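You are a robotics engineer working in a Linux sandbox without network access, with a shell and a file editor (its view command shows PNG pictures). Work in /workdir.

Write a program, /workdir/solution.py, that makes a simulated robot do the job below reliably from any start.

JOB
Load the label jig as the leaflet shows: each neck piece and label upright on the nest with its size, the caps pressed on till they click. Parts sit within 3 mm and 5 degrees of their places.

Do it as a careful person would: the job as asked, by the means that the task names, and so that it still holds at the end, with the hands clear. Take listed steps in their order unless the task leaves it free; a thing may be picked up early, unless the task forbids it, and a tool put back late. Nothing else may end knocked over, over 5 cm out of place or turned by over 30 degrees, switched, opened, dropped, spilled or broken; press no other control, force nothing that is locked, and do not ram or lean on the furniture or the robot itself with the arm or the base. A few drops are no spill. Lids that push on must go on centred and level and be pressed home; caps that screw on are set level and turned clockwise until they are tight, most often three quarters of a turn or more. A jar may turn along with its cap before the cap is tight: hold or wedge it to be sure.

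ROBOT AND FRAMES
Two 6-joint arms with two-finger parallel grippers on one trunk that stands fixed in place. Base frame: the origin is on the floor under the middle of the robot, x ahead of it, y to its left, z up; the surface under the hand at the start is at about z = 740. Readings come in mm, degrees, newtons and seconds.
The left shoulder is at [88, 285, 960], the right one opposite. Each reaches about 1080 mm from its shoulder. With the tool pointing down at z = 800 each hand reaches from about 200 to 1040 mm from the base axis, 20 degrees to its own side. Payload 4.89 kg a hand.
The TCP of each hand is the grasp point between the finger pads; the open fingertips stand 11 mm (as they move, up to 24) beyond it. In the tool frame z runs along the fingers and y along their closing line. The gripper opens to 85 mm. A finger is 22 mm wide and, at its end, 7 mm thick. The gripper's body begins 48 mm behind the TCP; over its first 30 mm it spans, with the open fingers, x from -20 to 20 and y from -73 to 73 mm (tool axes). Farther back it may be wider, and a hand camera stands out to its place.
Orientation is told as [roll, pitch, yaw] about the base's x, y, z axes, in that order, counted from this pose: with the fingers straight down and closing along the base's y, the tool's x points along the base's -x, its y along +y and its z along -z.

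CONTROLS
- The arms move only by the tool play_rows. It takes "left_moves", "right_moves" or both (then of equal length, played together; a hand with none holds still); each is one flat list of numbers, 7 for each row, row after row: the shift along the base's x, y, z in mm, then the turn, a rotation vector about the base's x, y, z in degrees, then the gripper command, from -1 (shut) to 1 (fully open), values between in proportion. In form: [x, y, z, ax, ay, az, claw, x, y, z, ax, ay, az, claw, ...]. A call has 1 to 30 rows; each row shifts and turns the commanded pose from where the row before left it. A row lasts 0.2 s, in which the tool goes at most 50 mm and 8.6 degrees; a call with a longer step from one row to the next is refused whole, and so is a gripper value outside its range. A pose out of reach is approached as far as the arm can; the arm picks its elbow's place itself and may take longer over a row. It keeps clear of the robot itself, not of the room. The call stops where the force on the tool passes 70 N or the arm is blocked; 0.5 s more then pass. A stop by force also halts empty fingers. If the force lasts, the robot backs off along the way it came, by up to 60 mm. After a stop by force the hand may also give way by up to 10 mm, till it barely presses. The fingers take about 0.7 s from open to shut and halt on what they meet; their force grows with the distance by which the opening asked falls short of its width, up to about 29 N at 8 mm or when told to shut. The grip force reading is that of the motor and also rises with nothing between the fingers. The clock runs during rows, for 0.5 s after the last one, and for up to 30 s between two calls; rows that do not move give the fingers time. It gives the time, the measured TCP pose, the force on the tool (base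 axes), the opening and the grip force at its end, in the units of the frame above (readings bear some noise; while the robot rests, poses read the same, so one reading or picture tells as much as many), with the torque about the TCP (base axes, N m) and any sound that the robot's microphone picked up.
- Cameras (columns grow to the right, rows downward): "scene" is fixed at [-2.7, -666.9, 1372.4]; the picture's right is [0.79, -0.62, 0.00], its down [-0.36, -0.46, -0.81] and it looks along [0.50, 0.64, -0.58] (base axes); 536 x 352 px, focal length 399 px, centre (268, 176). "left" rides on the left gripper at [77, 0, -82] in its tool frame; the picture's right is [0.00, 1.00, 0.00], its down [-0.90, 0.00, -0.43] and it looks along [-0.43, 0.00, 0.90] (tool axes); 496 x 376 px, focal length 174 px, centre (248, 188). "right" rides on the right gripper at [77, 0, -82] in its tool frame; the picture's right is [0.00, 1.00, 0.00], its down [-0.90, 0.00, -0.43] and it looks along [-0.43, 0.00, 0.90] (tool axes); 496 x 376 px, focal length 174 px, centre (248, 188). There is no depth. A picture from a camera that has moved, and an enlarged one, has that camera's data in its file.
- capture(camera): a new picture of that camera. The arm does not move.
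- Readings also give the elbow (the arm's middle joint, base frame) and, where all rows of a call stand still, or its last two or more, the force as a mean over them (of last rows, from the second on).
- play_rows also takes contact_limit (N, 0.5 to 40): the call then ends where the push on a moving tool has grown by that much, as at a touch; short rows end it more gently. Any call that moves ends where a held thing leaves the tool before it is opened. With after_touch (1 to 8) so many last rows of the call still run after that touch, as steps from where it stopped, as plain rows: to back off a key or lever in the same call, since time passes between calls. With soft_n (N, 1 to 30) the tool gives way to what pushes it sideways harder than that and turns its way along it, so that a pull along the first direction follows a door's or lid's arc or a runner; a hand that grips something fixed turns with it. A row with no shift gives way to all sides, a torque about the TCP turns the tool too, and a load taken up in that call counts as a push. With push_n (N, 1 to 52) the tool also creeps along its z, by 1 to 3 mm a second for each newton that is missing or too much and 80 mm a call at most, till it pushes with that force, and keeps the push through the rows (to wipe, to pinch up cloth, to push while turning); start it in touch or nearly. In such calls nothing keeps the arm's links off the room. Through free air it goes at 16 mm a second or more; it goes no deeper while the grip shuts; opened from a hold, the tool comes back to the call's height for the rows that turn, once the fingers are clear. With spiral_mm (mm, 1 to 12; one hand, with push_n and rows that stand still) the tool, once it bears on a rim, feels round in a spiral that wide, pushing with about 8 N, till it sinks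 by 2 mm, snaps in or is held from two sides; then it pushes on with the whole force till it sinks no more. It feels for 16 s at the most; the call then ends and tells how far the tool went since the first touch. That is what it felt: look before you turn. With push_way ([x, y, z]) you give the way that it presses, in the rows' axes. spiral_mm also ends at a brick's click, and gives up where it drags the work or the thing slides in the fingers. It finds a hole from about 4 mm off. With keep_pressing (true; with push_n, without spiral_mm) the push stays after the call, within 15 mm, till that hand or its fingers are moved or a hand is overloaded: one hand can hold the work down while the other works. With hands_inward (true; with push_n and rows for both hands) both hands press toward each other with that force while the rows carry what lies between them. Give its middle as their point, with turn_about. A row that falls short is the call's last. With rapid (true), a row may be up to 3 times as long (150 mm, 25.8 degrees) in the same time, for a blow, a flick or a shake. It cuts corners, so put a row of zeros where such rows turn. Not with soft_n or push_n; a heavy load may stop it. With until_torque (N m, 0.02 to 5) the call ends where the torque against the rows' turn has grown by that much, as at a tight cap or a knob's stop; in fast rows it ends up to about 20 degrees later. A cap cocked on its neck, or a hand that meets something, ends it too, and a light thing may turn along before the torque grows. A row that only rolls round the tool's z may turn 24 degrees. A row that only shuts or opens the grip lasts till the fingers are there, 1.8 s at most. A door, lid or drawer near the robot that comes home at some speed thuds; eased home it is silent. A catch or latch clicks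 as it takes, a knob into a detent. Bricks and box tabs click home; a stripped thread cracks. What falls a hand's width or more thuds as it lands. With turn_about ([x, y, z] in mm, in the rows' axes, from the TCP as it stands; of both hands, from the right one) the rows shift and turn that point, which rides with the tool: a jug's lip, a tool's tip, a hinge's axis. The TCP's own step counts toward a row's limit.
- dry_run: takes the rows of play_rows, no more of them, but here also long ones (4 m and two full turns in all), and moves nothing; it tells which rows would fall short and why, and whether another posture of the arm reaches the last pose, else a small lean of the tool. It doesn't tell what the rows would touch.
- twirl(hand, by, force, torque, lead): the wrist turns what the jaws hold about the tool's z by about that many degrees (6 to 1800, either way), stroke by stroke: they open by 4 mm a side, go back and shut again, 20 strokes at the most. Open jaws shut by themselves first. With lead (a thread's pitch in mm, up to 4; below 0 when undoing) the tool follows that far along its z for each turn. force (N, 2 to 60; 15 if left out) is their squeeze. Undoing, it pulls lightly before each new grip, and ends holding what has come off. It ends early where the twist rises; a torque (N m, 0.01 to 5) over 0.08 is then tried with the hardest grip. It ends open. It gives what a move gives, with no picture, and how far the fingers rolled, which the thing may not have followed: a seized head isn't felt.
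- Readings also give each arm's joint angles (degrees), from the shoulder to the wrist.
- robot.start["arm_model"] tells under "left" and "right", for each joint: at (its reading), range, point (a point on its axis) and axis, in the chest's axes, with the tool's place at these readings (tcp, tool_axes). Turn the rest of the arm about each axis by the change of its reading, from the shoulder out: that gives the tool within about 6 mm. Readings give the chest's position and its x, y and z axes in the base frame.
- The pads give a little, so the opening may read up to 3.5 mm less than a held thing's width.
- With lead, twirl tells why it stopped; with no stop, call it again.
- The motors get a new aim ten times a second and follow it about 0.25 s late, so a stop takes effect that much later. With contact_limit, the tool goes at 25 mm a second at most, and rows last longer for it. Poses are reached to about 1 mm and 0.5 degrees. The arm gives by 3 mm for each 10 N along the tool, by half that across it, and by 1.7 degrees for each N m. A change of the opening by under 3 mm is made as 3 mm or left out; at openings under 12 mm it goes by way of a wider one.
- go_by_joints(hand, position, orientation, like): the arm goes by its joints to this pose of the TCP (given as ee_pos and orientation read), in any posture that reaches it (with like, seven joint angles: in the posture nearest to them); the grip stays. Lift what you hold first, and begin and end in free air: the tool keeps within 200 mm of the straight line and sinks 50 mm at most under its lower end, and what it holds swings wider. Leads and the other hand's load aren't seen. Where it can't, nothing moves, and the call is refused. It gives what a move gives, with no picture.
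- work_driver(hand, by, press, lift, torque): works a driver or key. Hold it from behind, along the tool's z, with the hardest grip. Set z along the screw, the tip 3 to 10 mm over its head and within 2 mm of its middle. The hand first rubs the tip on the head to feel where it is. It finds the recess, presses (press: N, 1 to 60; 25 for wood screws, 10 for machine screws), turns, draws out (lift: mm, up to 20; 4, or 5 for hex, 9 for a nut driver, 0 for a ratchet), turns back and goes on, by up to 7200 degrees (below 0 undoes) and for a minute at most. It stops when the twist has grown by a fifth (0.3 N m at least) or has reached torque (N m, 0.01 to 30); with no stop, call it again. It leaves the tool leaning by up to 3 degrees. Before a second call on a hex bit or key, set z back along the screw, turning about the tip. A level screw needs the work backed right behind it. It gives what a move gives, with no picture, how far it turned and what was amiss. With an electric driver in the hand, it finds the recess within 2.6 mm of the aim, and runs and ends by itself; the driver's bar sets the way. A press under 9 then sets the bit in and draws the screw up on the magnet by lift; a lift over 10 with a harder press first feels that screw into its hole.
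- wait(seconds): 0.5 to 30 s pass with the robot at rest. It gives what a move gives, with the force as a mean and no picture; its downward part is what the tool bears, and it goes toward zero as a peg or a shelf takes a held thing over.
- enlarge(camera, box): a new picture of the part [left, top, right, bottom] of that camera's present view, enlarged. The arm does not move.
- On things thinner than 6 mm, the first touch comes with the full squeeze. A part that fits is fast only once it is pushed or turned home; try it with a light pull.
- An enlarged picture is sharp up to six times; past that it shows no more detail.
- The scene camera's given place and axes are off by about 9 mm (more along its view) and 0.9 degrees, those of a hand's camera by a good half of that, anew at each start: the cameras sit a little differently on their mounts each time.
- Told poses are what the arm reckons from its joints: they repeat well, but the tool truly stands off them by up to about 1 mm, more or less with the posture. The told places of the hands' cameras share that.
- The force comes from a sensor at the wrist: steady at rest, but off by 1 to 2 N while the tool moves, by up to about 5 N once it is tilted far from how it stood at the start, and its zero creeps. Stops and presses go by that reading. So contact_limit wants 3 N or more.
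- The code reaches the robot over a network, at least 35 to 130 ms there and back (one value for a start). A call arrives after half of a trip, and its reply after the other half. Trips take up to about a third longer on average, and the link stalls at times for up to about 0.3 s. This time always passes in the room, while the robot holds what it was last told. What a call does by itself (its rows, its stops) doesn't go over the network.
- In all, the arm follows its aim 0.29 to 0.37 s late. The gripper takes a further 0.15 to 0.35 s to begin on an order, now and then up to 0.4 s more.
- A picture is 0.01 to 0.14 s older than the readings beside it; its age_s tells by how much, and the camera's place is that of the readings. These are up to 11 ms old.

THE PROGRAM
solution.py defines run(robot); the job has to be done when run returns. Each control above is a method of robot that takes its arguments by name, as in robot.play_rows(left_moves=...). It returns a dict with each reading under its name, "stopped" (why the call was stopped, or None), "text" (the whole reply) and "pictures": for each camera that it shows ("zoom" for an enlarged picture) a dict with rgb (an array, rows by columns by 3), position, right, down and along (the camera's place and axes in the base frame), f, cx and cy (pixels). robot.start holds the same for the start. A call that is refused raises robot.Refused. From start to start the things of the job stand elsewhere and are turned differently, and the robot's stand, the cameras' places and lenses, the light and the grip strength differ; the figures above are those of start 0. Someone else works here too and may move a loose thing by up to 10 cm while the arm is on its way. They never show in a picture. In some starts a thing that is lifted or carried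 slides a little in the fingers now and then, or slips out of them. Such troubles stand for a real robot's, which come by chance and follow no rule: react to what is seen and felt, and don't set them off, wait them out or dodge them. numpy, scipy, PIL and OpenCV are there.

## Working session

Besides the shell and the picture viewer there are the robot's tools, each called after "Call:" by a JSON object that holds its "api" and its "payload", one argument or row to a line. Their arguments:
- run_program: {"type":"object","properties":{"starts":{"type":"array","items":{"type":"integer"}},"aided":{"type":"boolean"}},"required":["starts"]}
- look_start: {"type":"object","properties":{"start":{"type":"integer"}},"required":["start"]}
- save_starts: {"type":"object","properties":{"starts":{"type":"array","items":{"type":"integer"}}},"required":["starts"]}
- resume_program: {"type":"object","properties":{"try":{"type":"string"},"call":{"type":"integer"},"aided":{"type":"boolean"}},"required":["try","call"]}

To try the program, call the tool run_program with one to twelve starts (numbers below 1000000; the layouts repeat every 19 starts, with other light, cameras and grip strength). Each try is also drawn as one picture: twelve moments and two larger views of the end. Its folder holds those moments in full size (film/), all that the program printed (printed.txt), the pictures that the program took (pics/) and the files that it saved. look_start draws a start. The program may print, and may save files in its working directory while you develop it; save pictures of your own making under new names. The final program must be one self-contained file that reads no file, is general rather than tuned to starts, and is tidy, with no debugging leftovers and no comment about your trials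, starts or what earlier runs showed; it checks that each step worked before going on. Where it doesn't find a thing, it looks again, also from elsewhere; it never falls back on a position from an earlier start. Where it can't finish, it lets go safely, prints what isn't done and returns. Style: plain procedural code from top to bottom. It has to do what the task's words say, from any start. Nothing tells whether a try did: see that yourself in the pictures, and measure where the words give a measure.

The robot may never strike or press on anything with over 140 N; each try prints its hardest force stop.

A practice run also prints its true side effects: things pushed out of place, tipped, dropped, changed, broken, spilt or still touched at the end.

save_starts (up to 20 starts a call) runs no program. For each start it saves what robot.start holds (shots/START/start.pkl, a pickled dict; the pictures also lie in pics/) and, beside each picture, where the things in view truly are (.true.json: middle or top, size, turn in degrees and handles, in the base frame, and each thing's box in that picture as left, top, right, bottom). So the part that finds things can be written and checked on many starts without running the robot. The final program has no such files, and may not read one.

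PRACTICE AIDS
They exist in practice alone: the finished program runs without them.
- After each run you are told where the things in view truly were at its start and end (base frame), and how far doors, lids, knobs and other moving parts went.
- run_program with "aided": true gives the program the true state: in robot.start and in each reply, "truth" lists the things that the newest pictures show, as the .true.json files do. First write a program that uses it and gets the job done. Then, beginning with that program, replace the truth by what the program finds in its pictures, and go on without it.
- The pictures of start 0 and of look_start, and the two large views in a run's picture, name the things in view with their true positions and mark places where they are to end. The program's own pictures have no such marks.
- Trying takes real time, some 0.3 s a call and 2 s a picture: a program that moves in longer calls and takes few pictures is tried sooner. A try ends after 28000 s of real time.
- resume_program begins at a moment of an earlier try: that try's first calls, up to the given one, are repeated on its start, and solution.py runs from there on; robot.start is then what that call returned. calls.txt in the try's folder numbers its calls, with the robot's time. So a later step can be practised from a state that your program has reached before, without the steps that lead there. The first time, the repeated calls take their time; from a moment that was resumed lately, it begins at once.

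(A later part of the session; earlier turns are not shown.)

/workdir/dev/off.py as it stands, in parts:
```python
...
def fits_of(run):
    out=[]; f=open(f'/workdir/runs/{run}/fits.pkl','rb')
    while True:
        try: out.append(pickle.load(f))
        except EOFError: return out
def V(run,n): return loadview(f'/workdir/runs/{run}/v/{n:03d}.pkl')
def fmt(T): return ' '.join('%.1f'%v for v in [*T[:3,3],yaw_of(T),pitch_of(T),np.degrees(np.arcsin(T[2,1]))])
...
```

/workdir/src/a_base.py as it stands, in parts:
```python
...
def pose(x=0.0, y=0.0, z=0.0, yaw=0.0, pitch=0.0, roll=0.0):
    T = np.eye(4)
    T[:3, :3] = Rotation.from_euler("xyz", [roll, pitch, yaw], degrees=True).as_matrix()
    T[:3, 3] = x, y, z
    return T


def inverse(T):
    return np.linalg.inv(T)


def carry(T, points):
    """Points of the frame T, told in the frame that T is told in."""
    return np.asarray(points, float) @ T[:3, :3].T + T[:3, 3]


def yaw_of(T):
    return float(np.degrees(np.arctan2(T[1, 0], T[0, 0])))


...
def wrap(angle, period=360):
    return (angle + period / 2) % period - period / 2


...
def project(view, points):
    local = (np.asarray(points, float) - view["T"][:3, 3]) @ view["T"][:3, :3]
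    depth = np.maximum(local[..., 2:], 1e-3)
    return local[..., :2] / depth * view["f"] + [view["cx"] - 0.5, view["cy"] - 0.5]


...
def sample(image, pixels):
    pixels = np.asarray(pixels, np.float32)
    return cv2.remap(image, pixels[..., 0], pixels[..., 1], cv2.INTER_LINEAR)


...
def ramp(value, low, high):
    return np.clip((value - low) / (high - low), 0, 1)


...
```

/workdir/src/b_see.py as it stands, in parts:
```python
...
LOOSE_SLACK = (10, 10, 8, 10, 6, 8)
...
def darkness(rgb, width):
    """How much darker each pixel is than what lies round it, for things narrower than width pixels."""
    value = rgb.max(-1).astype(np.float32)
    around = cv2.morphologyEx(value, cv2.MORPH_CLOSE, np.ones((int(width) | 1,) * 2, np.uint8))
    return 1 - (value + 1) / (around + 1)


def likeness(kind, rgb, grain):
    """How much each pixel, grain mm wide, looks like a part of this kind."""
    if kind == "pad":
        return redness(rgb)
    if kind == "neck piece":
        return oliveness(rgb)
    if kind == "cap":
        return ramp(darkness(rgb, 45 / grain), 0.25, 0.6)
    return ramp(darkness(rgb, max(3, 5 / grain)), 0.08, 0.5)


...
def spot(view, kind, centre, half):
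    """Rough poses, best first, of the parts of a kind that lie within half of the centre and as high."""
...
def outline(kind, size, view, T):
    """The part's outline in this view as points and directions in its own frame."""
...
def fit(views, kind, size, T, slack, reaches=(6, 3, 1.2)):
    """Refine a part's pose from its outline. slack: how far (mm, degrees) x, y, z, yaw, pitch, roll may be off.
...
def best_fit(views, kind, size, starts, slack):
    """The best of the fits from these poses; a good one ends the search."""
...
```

```bash
cd /workdir && cat dev/log.py dev/off.py dev/v.py dev/t2.py; ls runs | tail -30; nproc
```

```text
# ---- dev logging
import pickle, time, os
_count=[0]
def _f(T): return ' '.join('%.1f'%v for v in [*T[:3,3],yaw_of(T),pitch_of(T),np.degrees(np.arcsin(T[2,1]))])
def _rel(T,hand):
    P=world['plate'].get(hand); return _f(inverse(P)@T) if P is not None else _f(T)
_logf=open('log.txt','w')
def LOG(*a): print('%6.1f'%world['reply']['t'],*a,file=_logf,flush=True)
_make_view=make_view
def make_view(picture,camera):
    v=_make_view(picture,camera); _count[0]+=1; v['n']=_count[0]; v['camera']=camera
    d=dict(v); d['white']=world['white'][camera]; d['rgb']=np.asarray(picture['rgb']); d['free']=v['free'].astype(np.uint8); d['plate']=world['plate'].get(camera)
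    os.makedirs('v',exist_ok=True); pickle.dump(d,open('v/%03d.pkl'%_count[0],'wb')); return v
_fit=fit; _fits=open('fits.pkl','wb')
def fit(views,kind,size,T,slack,*a):
    r=_fit(views,kind,size,T,slack,*a); import sys
    who=sys._getframe(1).f_code.co_name
    pickle.dump(dict(who=who,views=[v['n'] for v in views],kind=kind,size=size,T0=T,slack=slack,T=r[0],support=r[1]),_fits); _fits.flush()
    if who not in('<genexpr>','best_fit'): LOG('   fit',who,[v['n'] for v in views],kind,size,'|',_rel(r[0],views[0]['camera']),'| d',_f(inverse(T)@r[0]),'| s %.2f'%r[1])
    return r
_best_fit=best_fit
def best_fit(views,kind,size,starts,slack):
    r=_best_fit(views,kind,size,starts,slack); LOG('   best',[v['n'] for v in views],kind,size,'|',_rel(r[0],views[0]['camera']),'| d',_f(inverse(starts[0])@r[0]),'| s %.2f'%r[1]); return r
_fit_cap=fit_cap
def fit_cap(views,middle):
    T,s=_fit_cap(views,middle); LOG('   cap',[v['n'] for v in views],_rel(T,'right'),'tilt %.0f s %.2f'%(tilt_of(T),s),'bore %.2f %.2f'%(bore_showing(views,T),bore_showing(views,T@pose(z=CAP_HEIGHT,pitch=180)))); return T,s
_lower=lower
def lower(hand,goal,*a,**k):
    h=_lower(hand,goal,*a,**k); LOG('   lower',_rel(goal,hand),'-> %.1f'%h,'err',_f(inverse(goal)@hand_pose(hand)),reading(hand,'wrist_force'),reading(hand,'wrist_torque'),(world['reply']['stopped'] or '')[:30]); return h
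_set_gap=set_gap
def set_gap(hand,gap):
    _set_gap(hand,gap); LOG('   gap',gap,reading(hand,'finger_gap'),reading(hand,'gripper_force'))
_play=play
def play(hand,rows,**o):
    r=_play(hand,rows,**o); t=world['reply']['text']
    if 'heard' in t or 'push_n' in o or (r and 'contact_limit' not in o): LOG('   play',o,r,[l for l in t.split('\n') if 'heard' in l],reading(hand,'ee_pos'),reading(hand,'wrist_force'))
    return r
_sticker=sticker_middle
def sticker_middle(view,plate,index,*a):
    m=_sticker(view,plate,index,*a)
    if a and m is not None: LOG('   sticker',view['n'],index,np.round(m-carry(plate,[*STICKERS[index],0]),1)[:2])
    return m
def _wrap(name):
    g=globals()[name]
    def h(*a,**k):
        LOG(name,*[(x['kind'],x['size']) if isinstance(x,dict) else x for x in a if isinstance(x,(dict,str,int))],'call',len(_calls))
        try: return g(*a,**k)
        except Trouble as e: LOG('TROUBLE',name,e); raise
    globals()[name]=h
for _n in ('survey','take','put','examine_cap','set_down','press_cap','confirm','let_go'): _wrap(_n)
_calls=[]
class _Spy:
    def __init__(s,r): s.r=r; s.start=r.start; s.Refused=r.Refused
    def __getattr__(s,n):
        def f(**k):
            _calls.append(n); return getattr(s.r,n)(**k)
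        return f
_run=run
def run(robot):
    _run(_Spy(robot)); LOG('end',{h:(np.round(world['mount'][h],1),_f(world['plate'][h])) for h in world['plate']})
import sys,json,glob,pickle
src=''.join(open(f).read() for f in sorted(glob.glob('/workdir/src/*.py')))
exec(compile(src,'src','exec'),globals())
world.update(mount={c:np.zeros(6) for c in ('left','right','scene')},white={c:np.ones(3,np.float32) for c in ('left','right','scene')})
def loadpic(f):
    d=json.load(open(f[:-4]+'.json')); d['rgb']=cv2.imread(f)[:,:,::-1]; return d
def loadview(f):
    v=pickle.load(open(f,'rb')); v['rgb']=v['rgb'].astype(np.float32)/v.get('white',1); v['free']=v['free'].astype(np.float32); return v
def show(ims,n,out='m1.png',k=1):
    ims=[cv2.resize(np.clip(i,0,255).astype(np.uint8),None,fx=k,fy=k,interpolation=cv2.INTER_AREA) for i in ims]
    ims=[i if i.ndim==3 else np.dstack([i]*3) for i in ims]
    h=max(i.shape[0] for i in ims); w=max(i.shape[1] for i in ims)
    o=np.zeros((h*((len(ims)+n-1)//n),w*n,3),np.uint8)
    for j,i in enumerate(ims): o[h*(j//n):h*(j//n)+i.shape[0],w*(j%n):w*(j%n)+i.shape[1]]=i
    cv2.imwrite(out,o[:,:,::-1])
def fits_of(run):
    out=[]; f=open(f'/workdir/runs/{run}/fits.pkl','rb')
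    while True:
        try: out.append(pickle.load(f))
        except EOFError: return out
def V(run,n): return loadview(f'/workdir/runs/{run}/v/{n:03d}.pkl')
def fmt(T): return ' '.join('%.1f'%v for v in [*T[:3,3],yaw_of(T),pitch_of(T),np.degrees(np.arcsin(T[2,1]))])
def draw(v,kind=None,size=None,T=None,text='',gain=1.4):
    im=np.clip(v['rgb']*gain,0,255); im[v['free']<.5]*=[1,.8,1]; im=np.ascontiguousarray(im.astype(np.uint8))
    if kind:
        for p in project(v,carry(T,outline(kind,size,v,T)[0])): cv2.circle(im,(int(round(p[0]*8)),int(round(p[1]*8))),8,(0,255,255),-1,cv2.LINE_AA,3)
    cv2.putText(im,text,(5,22),0,.7,(255,255,0),2); return im
# usage: v.py run ncols scale n1 n2 ...   (views with the last fit drawn)
exec(open('/workdir/dev/off.py').read())
run=sys.argv[1]; F=fits_of(run); ims=[]
for n in map(int,sys.argv[4:]):
    f=[f for f in F if n in f['views']]; v=V(run,n)
    if f:
        g=[x for x in f if x['who'] in('<genexpr>','best_fit')]; f=max(g,key=lambda x:x['support']) if g and f[-1] is g[-1] else f[-1]
        ims.append(draw(v,f['kind'],f['size'],f['T'],f"{n} {f['who'][:10]} {f['support']:.2f}"))
    else: ims.append(draw(v,text=str(n)))
show(ims,int(sys.argv[2]),k=float(sys.argv[3]))
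exec(open('dev/off.py').read())
sys.path.insert(0,'.'); from truth import things
LV={'pad':-4,'neck piece':3,'guide':3,'cap':-4,'label':3}
for s in (0,1,2,3,7,9,10,14,15):
    tr=list(things(s).values())
    for hand,kinds in (('left',('pad','neck piece')),('right',('guide','label'))):
        for kind in kinds:
            o=[]
            for n,x in enumerate((-130,30)):
                v=loadview(f'runs/014_start{s}/{hand}_survey{n}.pkl'); c=carry(v['plate'],[x,SIDE[hand]*300,LV[kind]])
                r=spot(v,kind,c,200); line=''
                for T,sc in list(zip(r,world['scores']))[:8]:
                    d,t=min(((np.hypot(*(np.array(t['centre'][:2])-T[:2,3])),i) for i,t in enumerate(tr) if kind in t['name'] and 'jig' not in t['name']))
                    line+=(' %.2f(%.0f,%.0f)'%(sc,d,wrap(yaw_of(T)-tr[t]['yaw'],180)) if d<15 else ' x%.2f'%sc)
                o.append(line)
            if kind in sys.argv[1:]: print(s,kind,' |'.join(o))
002_start10
003_start10
004_start10
005_start4
006_start4
007_start4
008_start4
009_start4
010_start0
011_start0
011_start7
012_start0
013_start0
014_start0
014_start1
014_start10
014_start14
014_start15
014_start2
014_start3
014_start5
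014_start7
014_start9
015_start0
016_start4
016_start5
017_start1
017_start15
2
```

```bash
cd /workdir && tail -40 runs/017_start1/log.txt; echo ------; tail -40 runs/017_start15/log.txt
```

```text
 273.5    best [75] guide None | -35.0 -400.0 3.0 176.0 -0.0 0.0 | d 0.0 0.0 0.0 0.0 -0.0 0.0 | s 0.00
 273.5    best [76] guide None | -44.0 -314.0 3.0 0.0 -0.0 0.0 | d 0.0 0.0 0.0 0.0 -0.0 0.0 | s 0.00
 273.5    best [77] guide None | -254.0 -199.1 3.0 28.0 -0.0 0.0 | d 0.0 0.0 0.0 -0.0 -0.0 0.0 | s 0.00
 273.5    best [78] guide None | 5.0 -453.0 2.7 85.2 -0.9 1.4 | d 2.6 -2.4 -0.3 9.2 -0.9 1.4 | s 0.06
 276.9    best [81] guide None | -35.0 -400.1 1.6 -0.2 0.6 0.0 | d -0.0 -0.0 -1.4 -4.2 0.6 0.0 | s 0.36
 276.9    best [82] guide None | -42.8 -313.9 2.3 -2.6 -0.5 -0.3 | d 0.2 0.2 -0.7 -2.6 -0.5 -0.3 | s 0.24
 276.9    best [84] guide None | 14.1 -516.0 3.0 88.0 -0.0 0.0 | d 0.0 0.0 0.0 -0.0 -0.0 0.0 | s 0.00
 280.8    best [86] guide None | -170.9 -160.0 3.0 76.0 -0.0 0.0 | d 0.0 0.0 0.0 0.0 -0.0 0.0 | s 0.00
 287.6    best [89] guide None | -255.1 -348.1 3.0 28.0 -0.0 0.0 | d -0.0 0.0 0.0 -0.0 -0.0 0.0 | s 0.00
 287.6    best [90] guide None | -36.1 -416.1 0.8 0.2 0.7 1.1 | d -0.9 -13.1 -2.2 -3.8 0.7 1.1 | s 0.22
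 287.6    best [91] guide None | 8.0 -575.9 3.0 108.0 -0.0 0.0 | d -0.0 0.0 0.0 0.0 -0.0 0.0 | s 0.00
 287.6    best [92] guide None | -43.1 -316.0 3.0 0.0 -0.0 0.0 | d 0.0 0.0 0.0 0.0 -0.0 0.0 | s 0.00
 287.6    best [93] guide None | 4.6 -485.1 2.2 99.7 2.4 8.7 | d -4.9 -3.8 -0.8 -0.3 2.4 8.7 | s 0.05
 291.2    best [96] guide None | 15.0 -570.0 3.0 88.0 -0.0 0.0 | d 0.0 0.0 0.0 -0.0 -0.0 0.0 | s 0.00
 291.2    best [99] guide None | 15.0 -526.0 3.0 80.0 -0.0 0.0 | d 0.0 0.0 0.0 -0.0 -0.0 0.0 | s 0.00
 291.2    best [101] guide None | 67.0 -468.0 3.0 4.0 -0.0 0.0 | d 0.0 0.0 0.0 -0.0 -0.0 0.0 | s 0.00
 299.9 TROUBLE survey no loose guide was found
 299.9 let_go right call 297
 301.6 survey guide call 298
 305.4    best [105] guide None | -35.0 -400.0 3.0 176.0 -0.0 0.0 | d 0.0 0.0 0.0 0.0 -0.0 0.0 | s 0.00
 305.4    best [106] guide None | -43.0 -314.0 3.0 0.0 -0.0 0.0 | d 0.0 0.0 0.0 0.0 -0.0 0.0 | s 0.00
 305.4    best [107] guide None | -254.0 -201.1 3.0 24.0 -0.0 0.0 | d -0.0 0.0 0.0 -0.0 -0.0 0.0 | s 0.00
 305.4    best [108] guide None | 2.1 -454.9 3.0 76.0 -0.0 0.0 | d -0.0 0.0 0.0 0.0 -0.0 0.0 | s 0.00
 308.6    best [110] guide None | -35.0 -399.8 2.4 0.1 -0.2 0.3 | d 0.9 0.1 -0.6 -7.9 -0.2 0.3 | s 0.40
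 308.6    best [111] guide None | -43.0 -313.9 2.7 177.4 0.2 -0.0 | d -0.0 -0.2 -0.3 1.4 0.2 -0.0 | s 0.36
 308.6    best [113] guide None | 14.1 -514.0 3.0 88.0 -0.0 0.0 | d 0.0 0.0 0.0 -0.0 -0.0 0.0 | s 0.00
 312.5    best [115] guide None | -180.9 -205.0 3.0 76.0 -0.0 0.0 | d 0.0 0.0 0.0 0.0 -0.0 0.0 | s 0.00
 312.5    best [116] guide None | -170.9 -161.0 3.0 76.0 -0.0 0.0 | d 0.0 0.0 0.0 0.0 -0.0 0.0 | s 0.00
 319.4    best [119] guide None | -254.1 -349.1 3.0 32.0 -0.0 0.0 | d -0.0 0.0 0.0 0.0 -0.0 0.0 | s 0.00
 319.4    best [120] guide None | -36.1 -403.0 3.0 0.0 -0.0 0.0 | d 0.0 0.0 0.0 0.0 -0.0 0.0 | s 0.00
 319.4    best [121] guide None | 8.0 -575.9 3.0 108.0 -0.0 0.0 | d -0.0 0.0 0.0 0.0 -0.0 0.0 | s 0.00
 319.4    best [122] guide None | -43.1 -316.0 3.0 0.0 -0.0 0.0 | d 0.0 0.0 0.0 0.0 -0.0 0.0 | s 0.00
 319.4    best [123] guide None | 4.3 -486.8 0.1 99.1 3.4 -2.7 | d -6.5 -3.2 -2.9 -0.9 3.4 -2.7 | s 0.06
 323.0    best [125] guide None | 15.0 -570.0 3.0 88.0 -0.0 0.0 | d 0.0 0.0 0.0 -0.0 -0.0 0.0 | s 0.00
 323.0    best [127] guide None | 15.0 -526.0 3.0 80.0 -0.0 0.0 | d 0.0 0.0 0.0 -0.0 -0.0 0.0 | s 0.00
 323.0    best [130] guide None | 67.0 -468.0 3.0 4.0 -0.0 0.0 | d 0.0 0.0 0.0 -0.0 -0.0 0.0 | s 0.00
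 323.0    best [131] guide None | -42.1 -318.0 3.0 168.0 -0.0 0.0 | d -0.0 0.0 0.0 -0.0 -0.0 0.0 | s 0.00
 331.8 TROUBLE survey no loose guide was found
 331.8 let_go right call 353
 337.6 end {'right': (array([-1.6, -0.7, -2.4,  0.1,  0.2,  0.1]), '545.1 -151.3 752.5 -0.0 0.0 0.0'), 'left': (array([-3.2, -1. , -3.1,  0. , -0.1, -0.5]), '545.2 -149.9 751.9 0.0 -0.0 0.0')}
------
 382.8 TROUBLE take a guide is not where it was
 382.8 let_go right call 427
 384.3 survey guide call 428
 386.4    best [160] guide None | -35.8 -402.5 6.0 179.1 4.0 0.9 | d 0.3 2.2 3.0 3.3 4.0 0.9 | s 0.13
 386.4    best [161] guide None | -36.1 -325.3 3.0 -0.2 -0.0 0.0 | d 0.0 0.0 0.0 0.0 -0.0 0.0 | s 0.00
 386.4    best [162] guide None | 4.7 -453.1 1.9 84.6 0.2 2.8 | d 4.1 -2.3 -1.1 8.8 0.2 2.8 | s 0.07
 386.4    best [163] guide None | -226.6 -187.7 3.0 115.8 -0.0 0.0 | d 0.0 0.0 0.0 0.0 -0.0 0.0 | s 0.00
 389.8    best [166] guide None | -35.4 -400.9 3.0 0.1 -0.5 0.4 | d 0.9 -0.3 -0.0 -7.7 -0.5 0.4 | s 0.62
 389.8    best [167] guide None | -35.4 -326.1 2.6 0.1 -0.5 -0.7 | d 0.7 0.7 -0.4 0.3 -0.5 -0.7 | s 0.60
 393.8    best [172] guide None | -226.6 -169.7 3.0 59.8 -0.0 0.0 | d -0.0 0.0 0.0 -0.0 -0.0 0.0 | s 0.00
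 400.6    best [175] guide None | -37.6 -416.6 0.9 0.3 0.7 1.0 | d 0.1 -12.3 -2.1 0.5 0.7 1.0 | s 0.22
 400.6    best [176] guide None | -37.3 -328.3 3.0 -0.2 -0.0 0.0 | d 0.0 0.0 0.0 0.0 -0.0 0.0 | s 0.00
 400.6    best [177] guide None | 6.8 -576.5 3.0 107.8 -0.0 0.0 | d -0.0 -0.0 0.0 0.0 -0.0 0.0 | s 0.00
 400.6    best [178] guide None | -3.2 -487.2 2.2 87.6 4.2 -1.2 | d -5.2 3.3 -0.8 -12.2 4.2 -1.2 | s 0.07
 403.8    best [180] guide None | 12.6 -575.8 2.0 86.8 -1.6 3.6 | d -4.9 1.0 -1.0 -1.0 -1.6 3.6 | s 0.11
 403.8    best [181] guide None | -36.1 -326.4 2.6 -0.3 -0.5 -0.3 | d -0.8 5.4 -0.4 -0.1 -0.5 -0.3 | s 0.35
 403.8    best [182] guide None | 14.0 -526.9 3.0 79.8 -0.0 0.0 | d 0.0 0.0 0.0 -0.0 -0.0 0.0 | s 0.00
 403.8    best [184] guide None | -36.0 -401.3 2.9 -0.1 -0.5 -0.7 | d -0.4 3.5 -0.1 0.1 -0.5 -0.7 | s 0.33
 403.8    best [185] guide None | 65.2 -470.1 3.0 3.8 -0.0 0.0 | d 0.0 0.0 0.0 -0.0 -0.0 0.0 | s 0.00
 412.8 TROUBLE survey no loose guide was found
 412.8 let_go right call 482
 414.4 survey guide call 483
 418.1    best [190] guide None | -36.3 -403.3 4.3 177.6 -0.6 3.6 | d 0.7 3.0 1.3 1.8 -0.6 3.6 | s 0.10
 418.1    best [191] guide None | -34.1 -325.3 3.0 -0.2 -0.0 0.0 | d 0.0 0.0 0.0 0.0 -0.0 0.0 | s 0.00
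 418.1    best [193] guide None | -226.6 -187.7 3.0 115.8 -0.0 0.0 | d 0.0 0.0 0.0 0.0 -0.0 0.0 | s 0.00
 418.1    best [194] guide None | 3.9 -455.7 3.9 84.5 -0.2 -0.4 | d 0.4 -2.4 0.9 8.7 -0.2 -0.4 | s 0.05
 421.6    best [196] guide None | -35.4 -400.6 3.1 0.1 -0.5 -0.1 | d 0.9 0.1 0.1 -7.7 -0.5 -0.1 | s 0.63
 421.6    best [197] guide None | -35.4 -325.6 2.7 0.1 -0.9 -0.5 | d 0.6 0.1 -0.3 0.3 -0.9 -0.5 | s 0.63
 425.4    best [200] guide None | -226.6 -168.7 3.0 59.8 -0.0 0.0 | d -0.0 0.0 0.0 -0.0 -0.0 0.0 | s 0.00
 432.1    best [203] guide None | -35.6 -416.5 0.6 0.4 1.0 0.8 | d 1.1 -13.3 -2.4 -3.4 1.0 0.8 | s 0.26
 432.1    best [204] guide None | -37.3 -328.3 3.0 -0.2 -0.0 0.0 | d 0.0 0.0 0.0 0.0 -0.0 0.0 | s 0.00
 432.1    best [205] guide None | 12.8 -576.6 3.0 102.4 0.8 1.8 | d -0.7 -5.1 -0.0 -5.4 0.8 1.8 | s 0.05
 432.1    best [206] guide None | 6.6 -487.0 -3.7 103.9 -3.0 6.0 | d -6.7 -6.5 -6.7 4.1 -3.0 6.0 | s 0.06
 435.4    best [208] guide None | 10.9 -575.5 3.8 86.8 -1.1 5.4 | d -4.6 2.8 0.8 -1.1 -1.1 5.4 | s 0.12
 435.4    best [209] guide None | -36.3 -326.1 2.2 0.1 0.2 -0.5 | d -0.0 5.6 -0.8 0.3 0.2 -0.5 | s 0.36
 435.4    best [210] guide None | 14.0 -526.9 3.0 79.8 -0.0 0.0 | d 0.0 0.0 0.0 -0.0 -0.0 0.0 | s 0.00
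 435.4    best [211] guide None | -36.5 -401.0 2.3 -0.4 -1.2 0.2 | d 0.1 3.7 -0.7 -0.2 -1.2 0.2 | s 0.35
 444.2 TROUBLE survey no loose guide was found
 444.2 let_go right call 533
 449.9 end {'right': (array([-1.8,  1.5,  3.5,  0.3,  0.2,  0.4]), '446.3 0.1 752.8 0.2 -0.0 0.0'), 'left': (array([-0.6,  4.4,  8.9,  0.1,  0.6, -0.3]), '444.7 0.7 751.7 0.0 -0.0 0.0')}
```

View /workdir/start0/pics/000_scene.png

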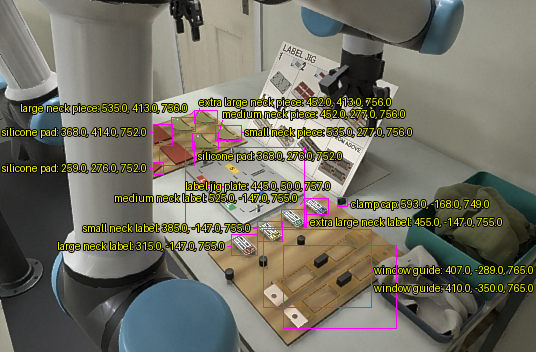

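```bash
cd /workdir && python3 dev/v.py 017_start1 3 1 75 76 81 82 110 111 && cp m1.png m2.png && python3 dev/v.py 017_start15 3 1 160 161 166 167 87 88
```

```text
(no output)
```

View /workdir/m2.png

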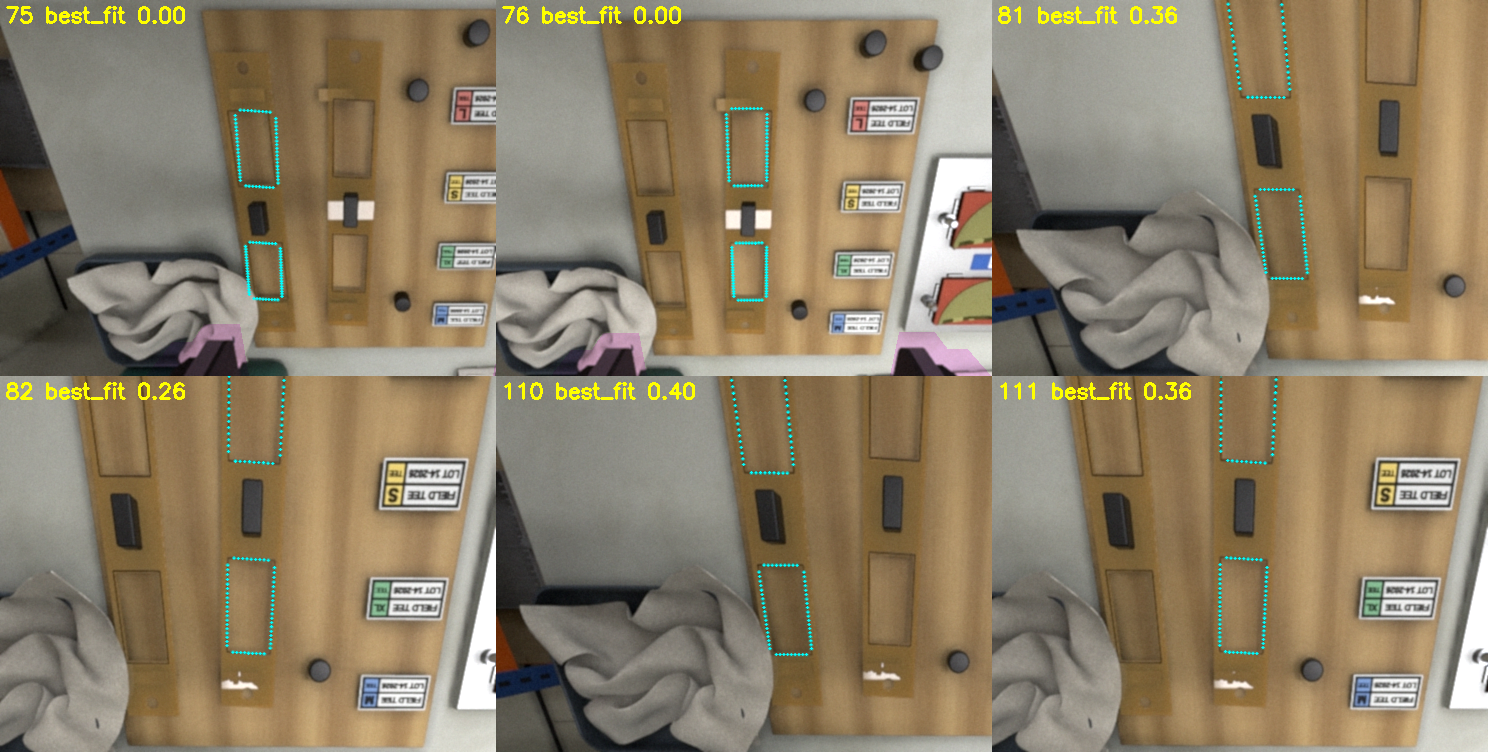

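View /workdir/m1.png

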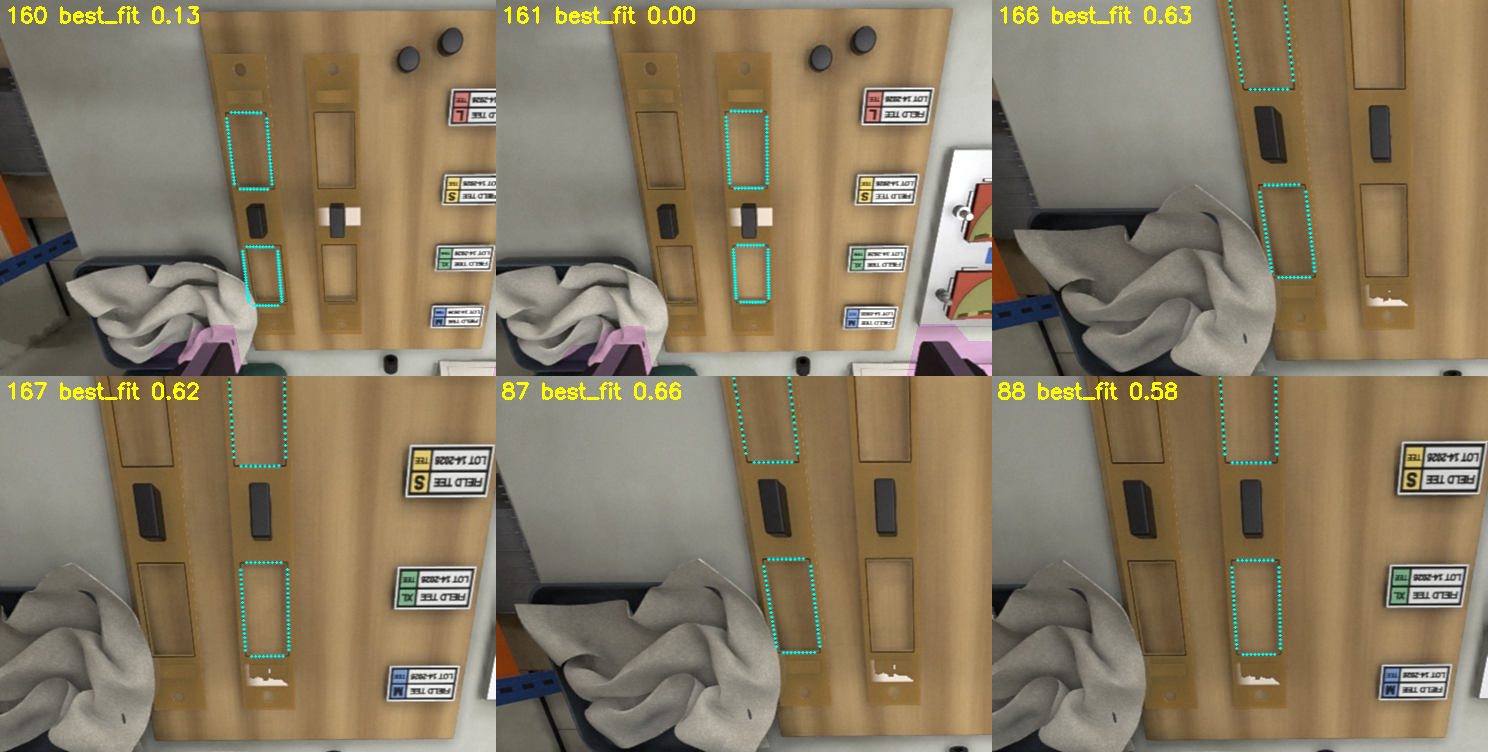

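```bash
cd /workdir && cat > dev/t3.py <<'EOF'
exec(open('dev/off.py').read())
for run in ('017_start1','017_start15','016_start5','016_start4'):
    F=[f for f in fits_of(run) if f['kind']=='guide']
    seen=set()
    for f in sorted(F,key=lambda f:-f['support']):
        n=f['views'][0]
        if n in seen: continue
        seen.add(n)
        v=V(run,n); rel=inverse(v['plate'])@f['T']
        if f['who']=='best_fit' and not(abs(rel[0,3]+38)<10 and abs(wrap(yaw_of(rel),180))<3): continue
        if len(seen)>12: break
        grain=np.linalg.norm(f['T'][:3,3]-v['T'][:3,3])/v['f']
        d=darkness(v['rgb'],max(3,5/grain))
        P,t=outline('guide',None,v,f['T']); px=project(v,carry(f['T'],P)); ok=sample(v['free'],px[None])[0]>.99
        on=np.max([sample(d,(px+o)[None])[0] for o in ((0,0),(.5,0),(-.5,0),(0,.5),(0,-.5))],0)[ok]
        px2=project(v,carry(f['T']@pose(0,7,0),P)); off=sample(d,px2[None])[0][ok]
        print(run,n,f['who'][:8],'grain %.2f'%grain,'s %.2f'%f['support'],'on',np.round(np.percentile(on,[10,30,50,90]),2),'off',np.round(np.percentile(off,[50,75]),3),'seen %.2f'%ok.mean())
EOF
python3 dev/t3.py
```

```text
017_start1 110 best_fit grain 0.93 s 0.40 on [0.1  0.14 0.19 0.27] off [0.017 0.065] seen 0.85
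017_start1 81 best_fit grain 0.93 s 0.36 on [0.11 0.14 0.18 0.26] off [0.013 0.067] seen 0.85
017_start1 111 best_fit grain 0.88 s 0.36 on [0.09 0.16 0.2  0.26] off [0.025 0.154] seen 0.80
017_start1 82 best_fit grain 0.88 s 0.26 on [0.1  0.15 0.19 0.27] off [0.017 0.07 ] seen 0.80
017_start1 90 best_fit grain 1.03 s 0.22 on [0.   0.01 0.02 0.38] off [0.007 0.027] seen 1.00
017_start1 76 best_fit grain 0.97 s 0.00 on [0.01 0.01 0.03 0.09] off [0.01  0.018] seen 1.00
017_start15 100 best_fit grain 0.91 s 0.70 on [0.18 0.25 0.29 0.38] off [0.01  0.285] seen 0.81
017_start15 152 best_fit grain 0.91 s 0.70 on [0.17 0.24 0.28 0.4 ] off [0.01  0.254] seen 0.81
017_start15 112 best_fit grain 0.92 s 0.68 on [0.19 0.24 0.28 0.41] off [0.01  0.248] seen 0.83
017_start15 101 best_fit grain 0.87 s 0.67 on [0.18 0.23 0.25 0.35] off [0.01  0.219] seen 0.81
017_start15 87 best_fit grain 0.91 s 0.66 on [0.19 0.25 0.28 0.39] off [0.011 0.235] seen 0.81
017_start15 125 best_fit grain 0.92 s 0.64 on [0.19 0.25 0.28 0.41] off [0.009 0.235] seen 0.82
017_start15 153 best_fit grain 0.87 s 0.63 on [0.18 0.23 0.26 0.36] off [0.012 0.237] seen 0.81
017_start15 166 best_fit grain 0.92 s 0.63 on [0.18 0.25 0.28 0.4 ] off [0.012 0.255] seen 0.81
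017_start15 196 best_fit grain 0.92 s 0.63 on [0.19 0.24 0.28 0.41] off [0.013 0.242] seen 0.81
017_start15 197 best_fit grain 0.87 s 0.63 on [0.16 0.23 0.26 0.33] off [0.006 0.243] seen 0.81
017_start15 167 best_fit grain 0.87 s 0.62 on [0.17 0.23 0.26 0.32] off [0.01  0.236] seen 0.81
017_start15 88 best_fit grain 0.87 s 0.58 on [0.18 0.22 0.25 0.37] off [0.009 0.199] seen 0.81
016_start5 102 recognis grain 1.01 s 0.86 on [0.24 0.28 0.3  0.35] off [0.008 0.026] seen 1.00
016_start5 124 confirm grain 0.80 s 0.85 on [0.25 0.33 0.39 0.45] off [0.047 0.281] seen 0.72
016_start5 123 measure_ grain 0.72 s 0.83 on [0.36 0.41 0.45 0.51] off [0.046 0.334] seen 0.50
016_start5 121 look_aga grain 0.79 s 0.78 on [0.23 0.29 0.32 0.44] off [0.02  0.243] seen 0.86
016_start5 534 recognis grain 1.00 s 0.53 on [0.   0.04 0.5  0.81] off [0.005 0.095] seen 0.87
016_start5 193 recognis grain 1.06 s 0.52 on [0.01 0.13 0.5  0.66] off [0.007 0.139] seen 1.00
016_start5 152 recognis grain 0.99 s 0.52 on [0.01 0.03 0.51 0.81] off [0.009 0.099] seen 0.87
016_start5 309 recognis grain 0.99 s 0.52 on [0.01 0.07 0.5  0.72] off [0.006 0.047] seen 0.87
016_start5 594 recognis grain 1.00 s 0.52 on [0.01 0.09 0.48 0.74] off [0.007 0.098] seen 0.87
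016_start5 525 recognis grain 1.18 s 0.51 on [0.01 0.08 0.49 0.64] off [0.008 0.105] seen 1.00
016_start5 638 recognis grain 1.07 s 0.51 on [0.   0.1  0.46 0.64] off [0.009 0.115] seen 1.00
016_start5 476 recognis grain 0.99 s 0.51 on [0.01 0.09 0.52 0.72] off [0.006 0.076] seen 0.87
016_start4 102 recognis grain 0.95 s 0.55 on [0.01 0.02 0.41 0.63] off [0.011 0.017] seen 0.91
016_start4 466 recognis grain 0.79 s 0.54 on [0.02 0.05 0.63 0.82] off [0.019 0.057] seen 1.00
016_start4 525 recognis grain 0.80 s 0.54 on [0.02 0.04 0.63 0.81] off [0.02  0.104] seen 1.00
016_start4 328 recognis grain 0.93 s 0.54 on [0.01 0.02 0.44 0.63] off [0.008 0.017] seen 0.89
016_start4 273 recognis grain 0.93 s 0.54 on [0.01 0.02 0.43 0.62] off [0.012 0.021] seen 0.89
016_start4 384 recognis grain 0.92 s 0.54 on [0.   0.02 0.44 0.61] off [0.008 0.019] seen 0.90
016_start4 610 recognis grain 0.93 s 0.54 on [0.01 0.02 0.46 0.62] off [0.013 0.021] seen 0.91
016_start4 160 recognis grain 0.99 s 0.54 on [0.01 0.07 0.51 0.74] off [0.014 0.109] seen 0.85
016_start4 76 recognis grain 0.80 s 0.53 on [0.02 0.04 0.57 0.8 ] off [0.023 0.075] seen 1.00
016_start4 130 recognis grain 0.79 s 0.52 on [0.02 0.05 0.56 0.76] off [0.023 0.124] seen 1.00
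016_start4 186 recognis grain 0.79 s 0.52 on [0.02 0.05 0.62 0.77] off [0.025 0.118] seen 1.00
016_start4 243 recognis grain 0.79 s 0.52 on [0.02 0.04 0.45 0.78] off [0.021 0.064] seen 1.00
```

```bash
cd /workdir && python3 - <<'EOF'
import re
p='src/b_see.py'; s=open(p).read()
s=s.replace("""    return ramp(darkness(rgb, max(3, 5 / grain)), 0.08, 0.5)
""","""    return darkness(rgb, max(3, 5 / grain)) * (4.5 if kind == "guide" else 2.2)
""")
open(p,'w').write(s)
EOF
cat > dev/t4.py <<'EOF'
# re-run recognise on the logged close views
exec(open('dev/off.py').read())
kind=sys.argv[1]
for run in sys.argv[2:]:
    F=[f for f in fits_of(run) if f['kind']==kind]
    seen=set()
    for f in F:
        n=f['views'][0]
        if n in seen or len(seen)>22: continue
        seen.add(n); v=V(run,n)
        if f['who'] in('best_fit','recognise'):
            c=spot(v,kind,f['T0'][:3,3],12)
            if not c: print(run,n,'none'); continue
            T,s=best_fit([v],kind,None,[c[0]@pose(yaw=y) for y in (0,-4,4,-8,8)],LOOSE_SLACK)
        else: T,s=fit([v],kind,f['size'],f['T0'],f['slack'])
        print(run,n,f['who'][:8],fmt(inverse(v['plate'])@T),'s %.2f'%s,'was %.2f'%f['support'])
EOF
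python3 dev/t4.py guide 017_start1 017_start15
```

```text
017_start1 75 best_fit -34.8 -400.3 1.5 -179.9 0.5 -1.0 s 0.82 was 0.00
017_start1 76 best_fit -42.9 -314.4 0.9 -2.7 0.1 0.7 s 0.79 was 0.00
017_start1 77 best_fit -254.0 -199.1 3.0 28.0 -0.0 0.0 s 0.00 was 0.00
017_start1 78 best_fit 0.5 -453.0 0.8 82.5 1.4 16.4 s 0.16 was 0.00
017_start1 81 best_fit -34.6 -399.7 3.0 -0.4 1.2 1.2 s 0.95 was 0.36
017_start1 82 best_fit -42.7 -313.9 2.5 -2.6 -0.2 1.0 s 0.90 was 0.24
017_start1 84 best_fit 15.8 -518.7 0.4 87.1 2.1 2.9 s 0.12 was 0.00
017_start1 86 best_fit -180.3 -159.9 4.0 89.9 -0.6 -0.0 s 0.13 was 0.00
017_start1 89 best_fit -255.1 -348.1 3.0 28.0 -0.0 0.0 s 0.00 was 0.00
017_start1 90 best_fit -32.9 -397.0 -7.3 -0.0 0.2 -0.4 s 0.67 was 0.00
017_start1 91 best_fit 10.8 -576.9 -0.1 98.6 0.7 4.1 s 0.11 was 0.00
017_start1 92 best_fit -41.3 -311.4 -2.7 -4.3 -2.4 -1.2 s 0.46 was 0.00
017_start1 93 best_fit 0.6 -477.1 0.4 89.8 -3.9 -1.2 s 0.18 was 0.00
017_start1 96 best_fit 18.1 -575.0 7.4 88.6 -4.2 4.6 s 0.12 was 0.00
017_start1 99 best_fit 12.4 -529.0 -2.9 84.5 -0.2 -0.8 s 0.13 was 0.00
017_start1 101 best_fit 63.1 -471.3 0.0 -2.2 0.3 2.6 s 0.15 was 0.00
017_start1 105 best_fit -34.8 -402.3 -4.6 180.0 0.0 2.8 s 0.79 was 0.00
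017_start1 106 best_fit -43.0 -314.3 1.9 -2.7 0.1 1.9 s 0.78 was 0.00
017_start1 107 best_fit -254.0 -201.1 3.0 24.0 -0.0 0.0 s 0.00 was 0.00
017_start1 108 best_fit 1.8 -453.0 -0.5 83.8 -1.8 15.2 s 0.17 was 0.00
017_start1 110 best_fit -35.0 -399.9 2.7 -0.0 -0.1 1.1 s 0.92 was 0.40
017_start1 111 best_fit -43.0 -313.9 2.7 177.4 0.0 -0.7 s 0.91 was 0.36
017_start1 113 best_fit 11.4 -515.1 5.9 82.1 -1.1 -1.9 s 0.17 was 0.00
017_start15 81 best_fit -35.8 -400.5 3.0 -179.9 0.5 -0.8 s 0.94 was 0.00
017_start15 82 best_fit -35.8 -325.6 2.9 -0.1 -0.1 -0.8 s 0.96 was 0.00
017_start15 83 best_fit -0.6 -451.4 5.5 83.9 -3.2 11.1 s 0.16 was 0.05
017_start15 84 best_fit -224.4 -185.2 1.4 114.3 0.6 -1.3 s 0.06 was 0.00
017_start15 87 best_fit -35.6 -400.9 3.0 0.1 -0.4 0.5 s 0.99 was 0.66
017_start15 88 best_fit -35.6 -326.1 2.6 0.1 -0.9 0.0 s 1.00 was 0.58
017_start15 92 look_aga -36.0 -400.3 0.7 0.2 2.5 1.4 s 0.88 was 0.53
017_start15 93 best_fit -35.9 -400.6 2.7 -0.1 -0.0 -0.4 s 0.97 was 0.47
017_start15 95 best_fit -35.9 -400.5 3.2 179.9 0.0 -1.0 s 0.95 was 0.00
017_start15 96 best_fit -35.9 -325.7 3.1 -0.1 0.1 0.6 s 0.93 was 0.16
017_start15 98 best_fit -226.5 -188.6 4.8 116.1 -1.6 0.9 s 0.06 was 0.00
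017_start15 100 best_fit -35.3 -400.8 2.9 0.0 -0.2 0.5 s 1.00 was 0.70
017_start15 101 best_fit -35.3 -325.9 3.0 -0.0 -0.2 0.4 s 1.00 was 0.67
017_start15 102 look_aga -35.9 -325.2 2.7 0.0 -0.0 -0.3 s 0.96 was 0.45
017_start15 103 best_fit -35.9 -325.2 2.6 -0.0 -0.1 -0.5 s 0.99 was 0.45
017_start15 104 look_aga -36.0 -400.1 0.5 0.2 2.4 1.7 s 0.89 was 0.51
017_start15 105 best_fit -36.1 -400.4 2.8 -0.1 -0.0 0.1 s 0.98 was 0.45
017_start15 107 best_fit -35.7 -400.6 3.4 179.9 -0.1 -1.0 s 0.96 was 0.14
017_start15 108 best_fit -35.6 -325.8 3.0 -0.1 -0.0 -0.6 s 0.96 was 0.00
017_start15 109 best_fit -225.5 -184.8 5.8 116.4 -1.6 1.1 s 0.08 was 0.00
017_start15 110 best_fit 0.8 -452.2 3.9 83.5 -4.1 9.2 s 0.15 was 0.05
017_start15 112 best_fit -35.5 -400.7 2.8 0.1 -0.5 0.4 s 0.99 was 0.68
017_start15 113 best_fit -35.4 -325.9 2.8 0.0 -0.3 -0.7 s 1.00 was 0.55
```

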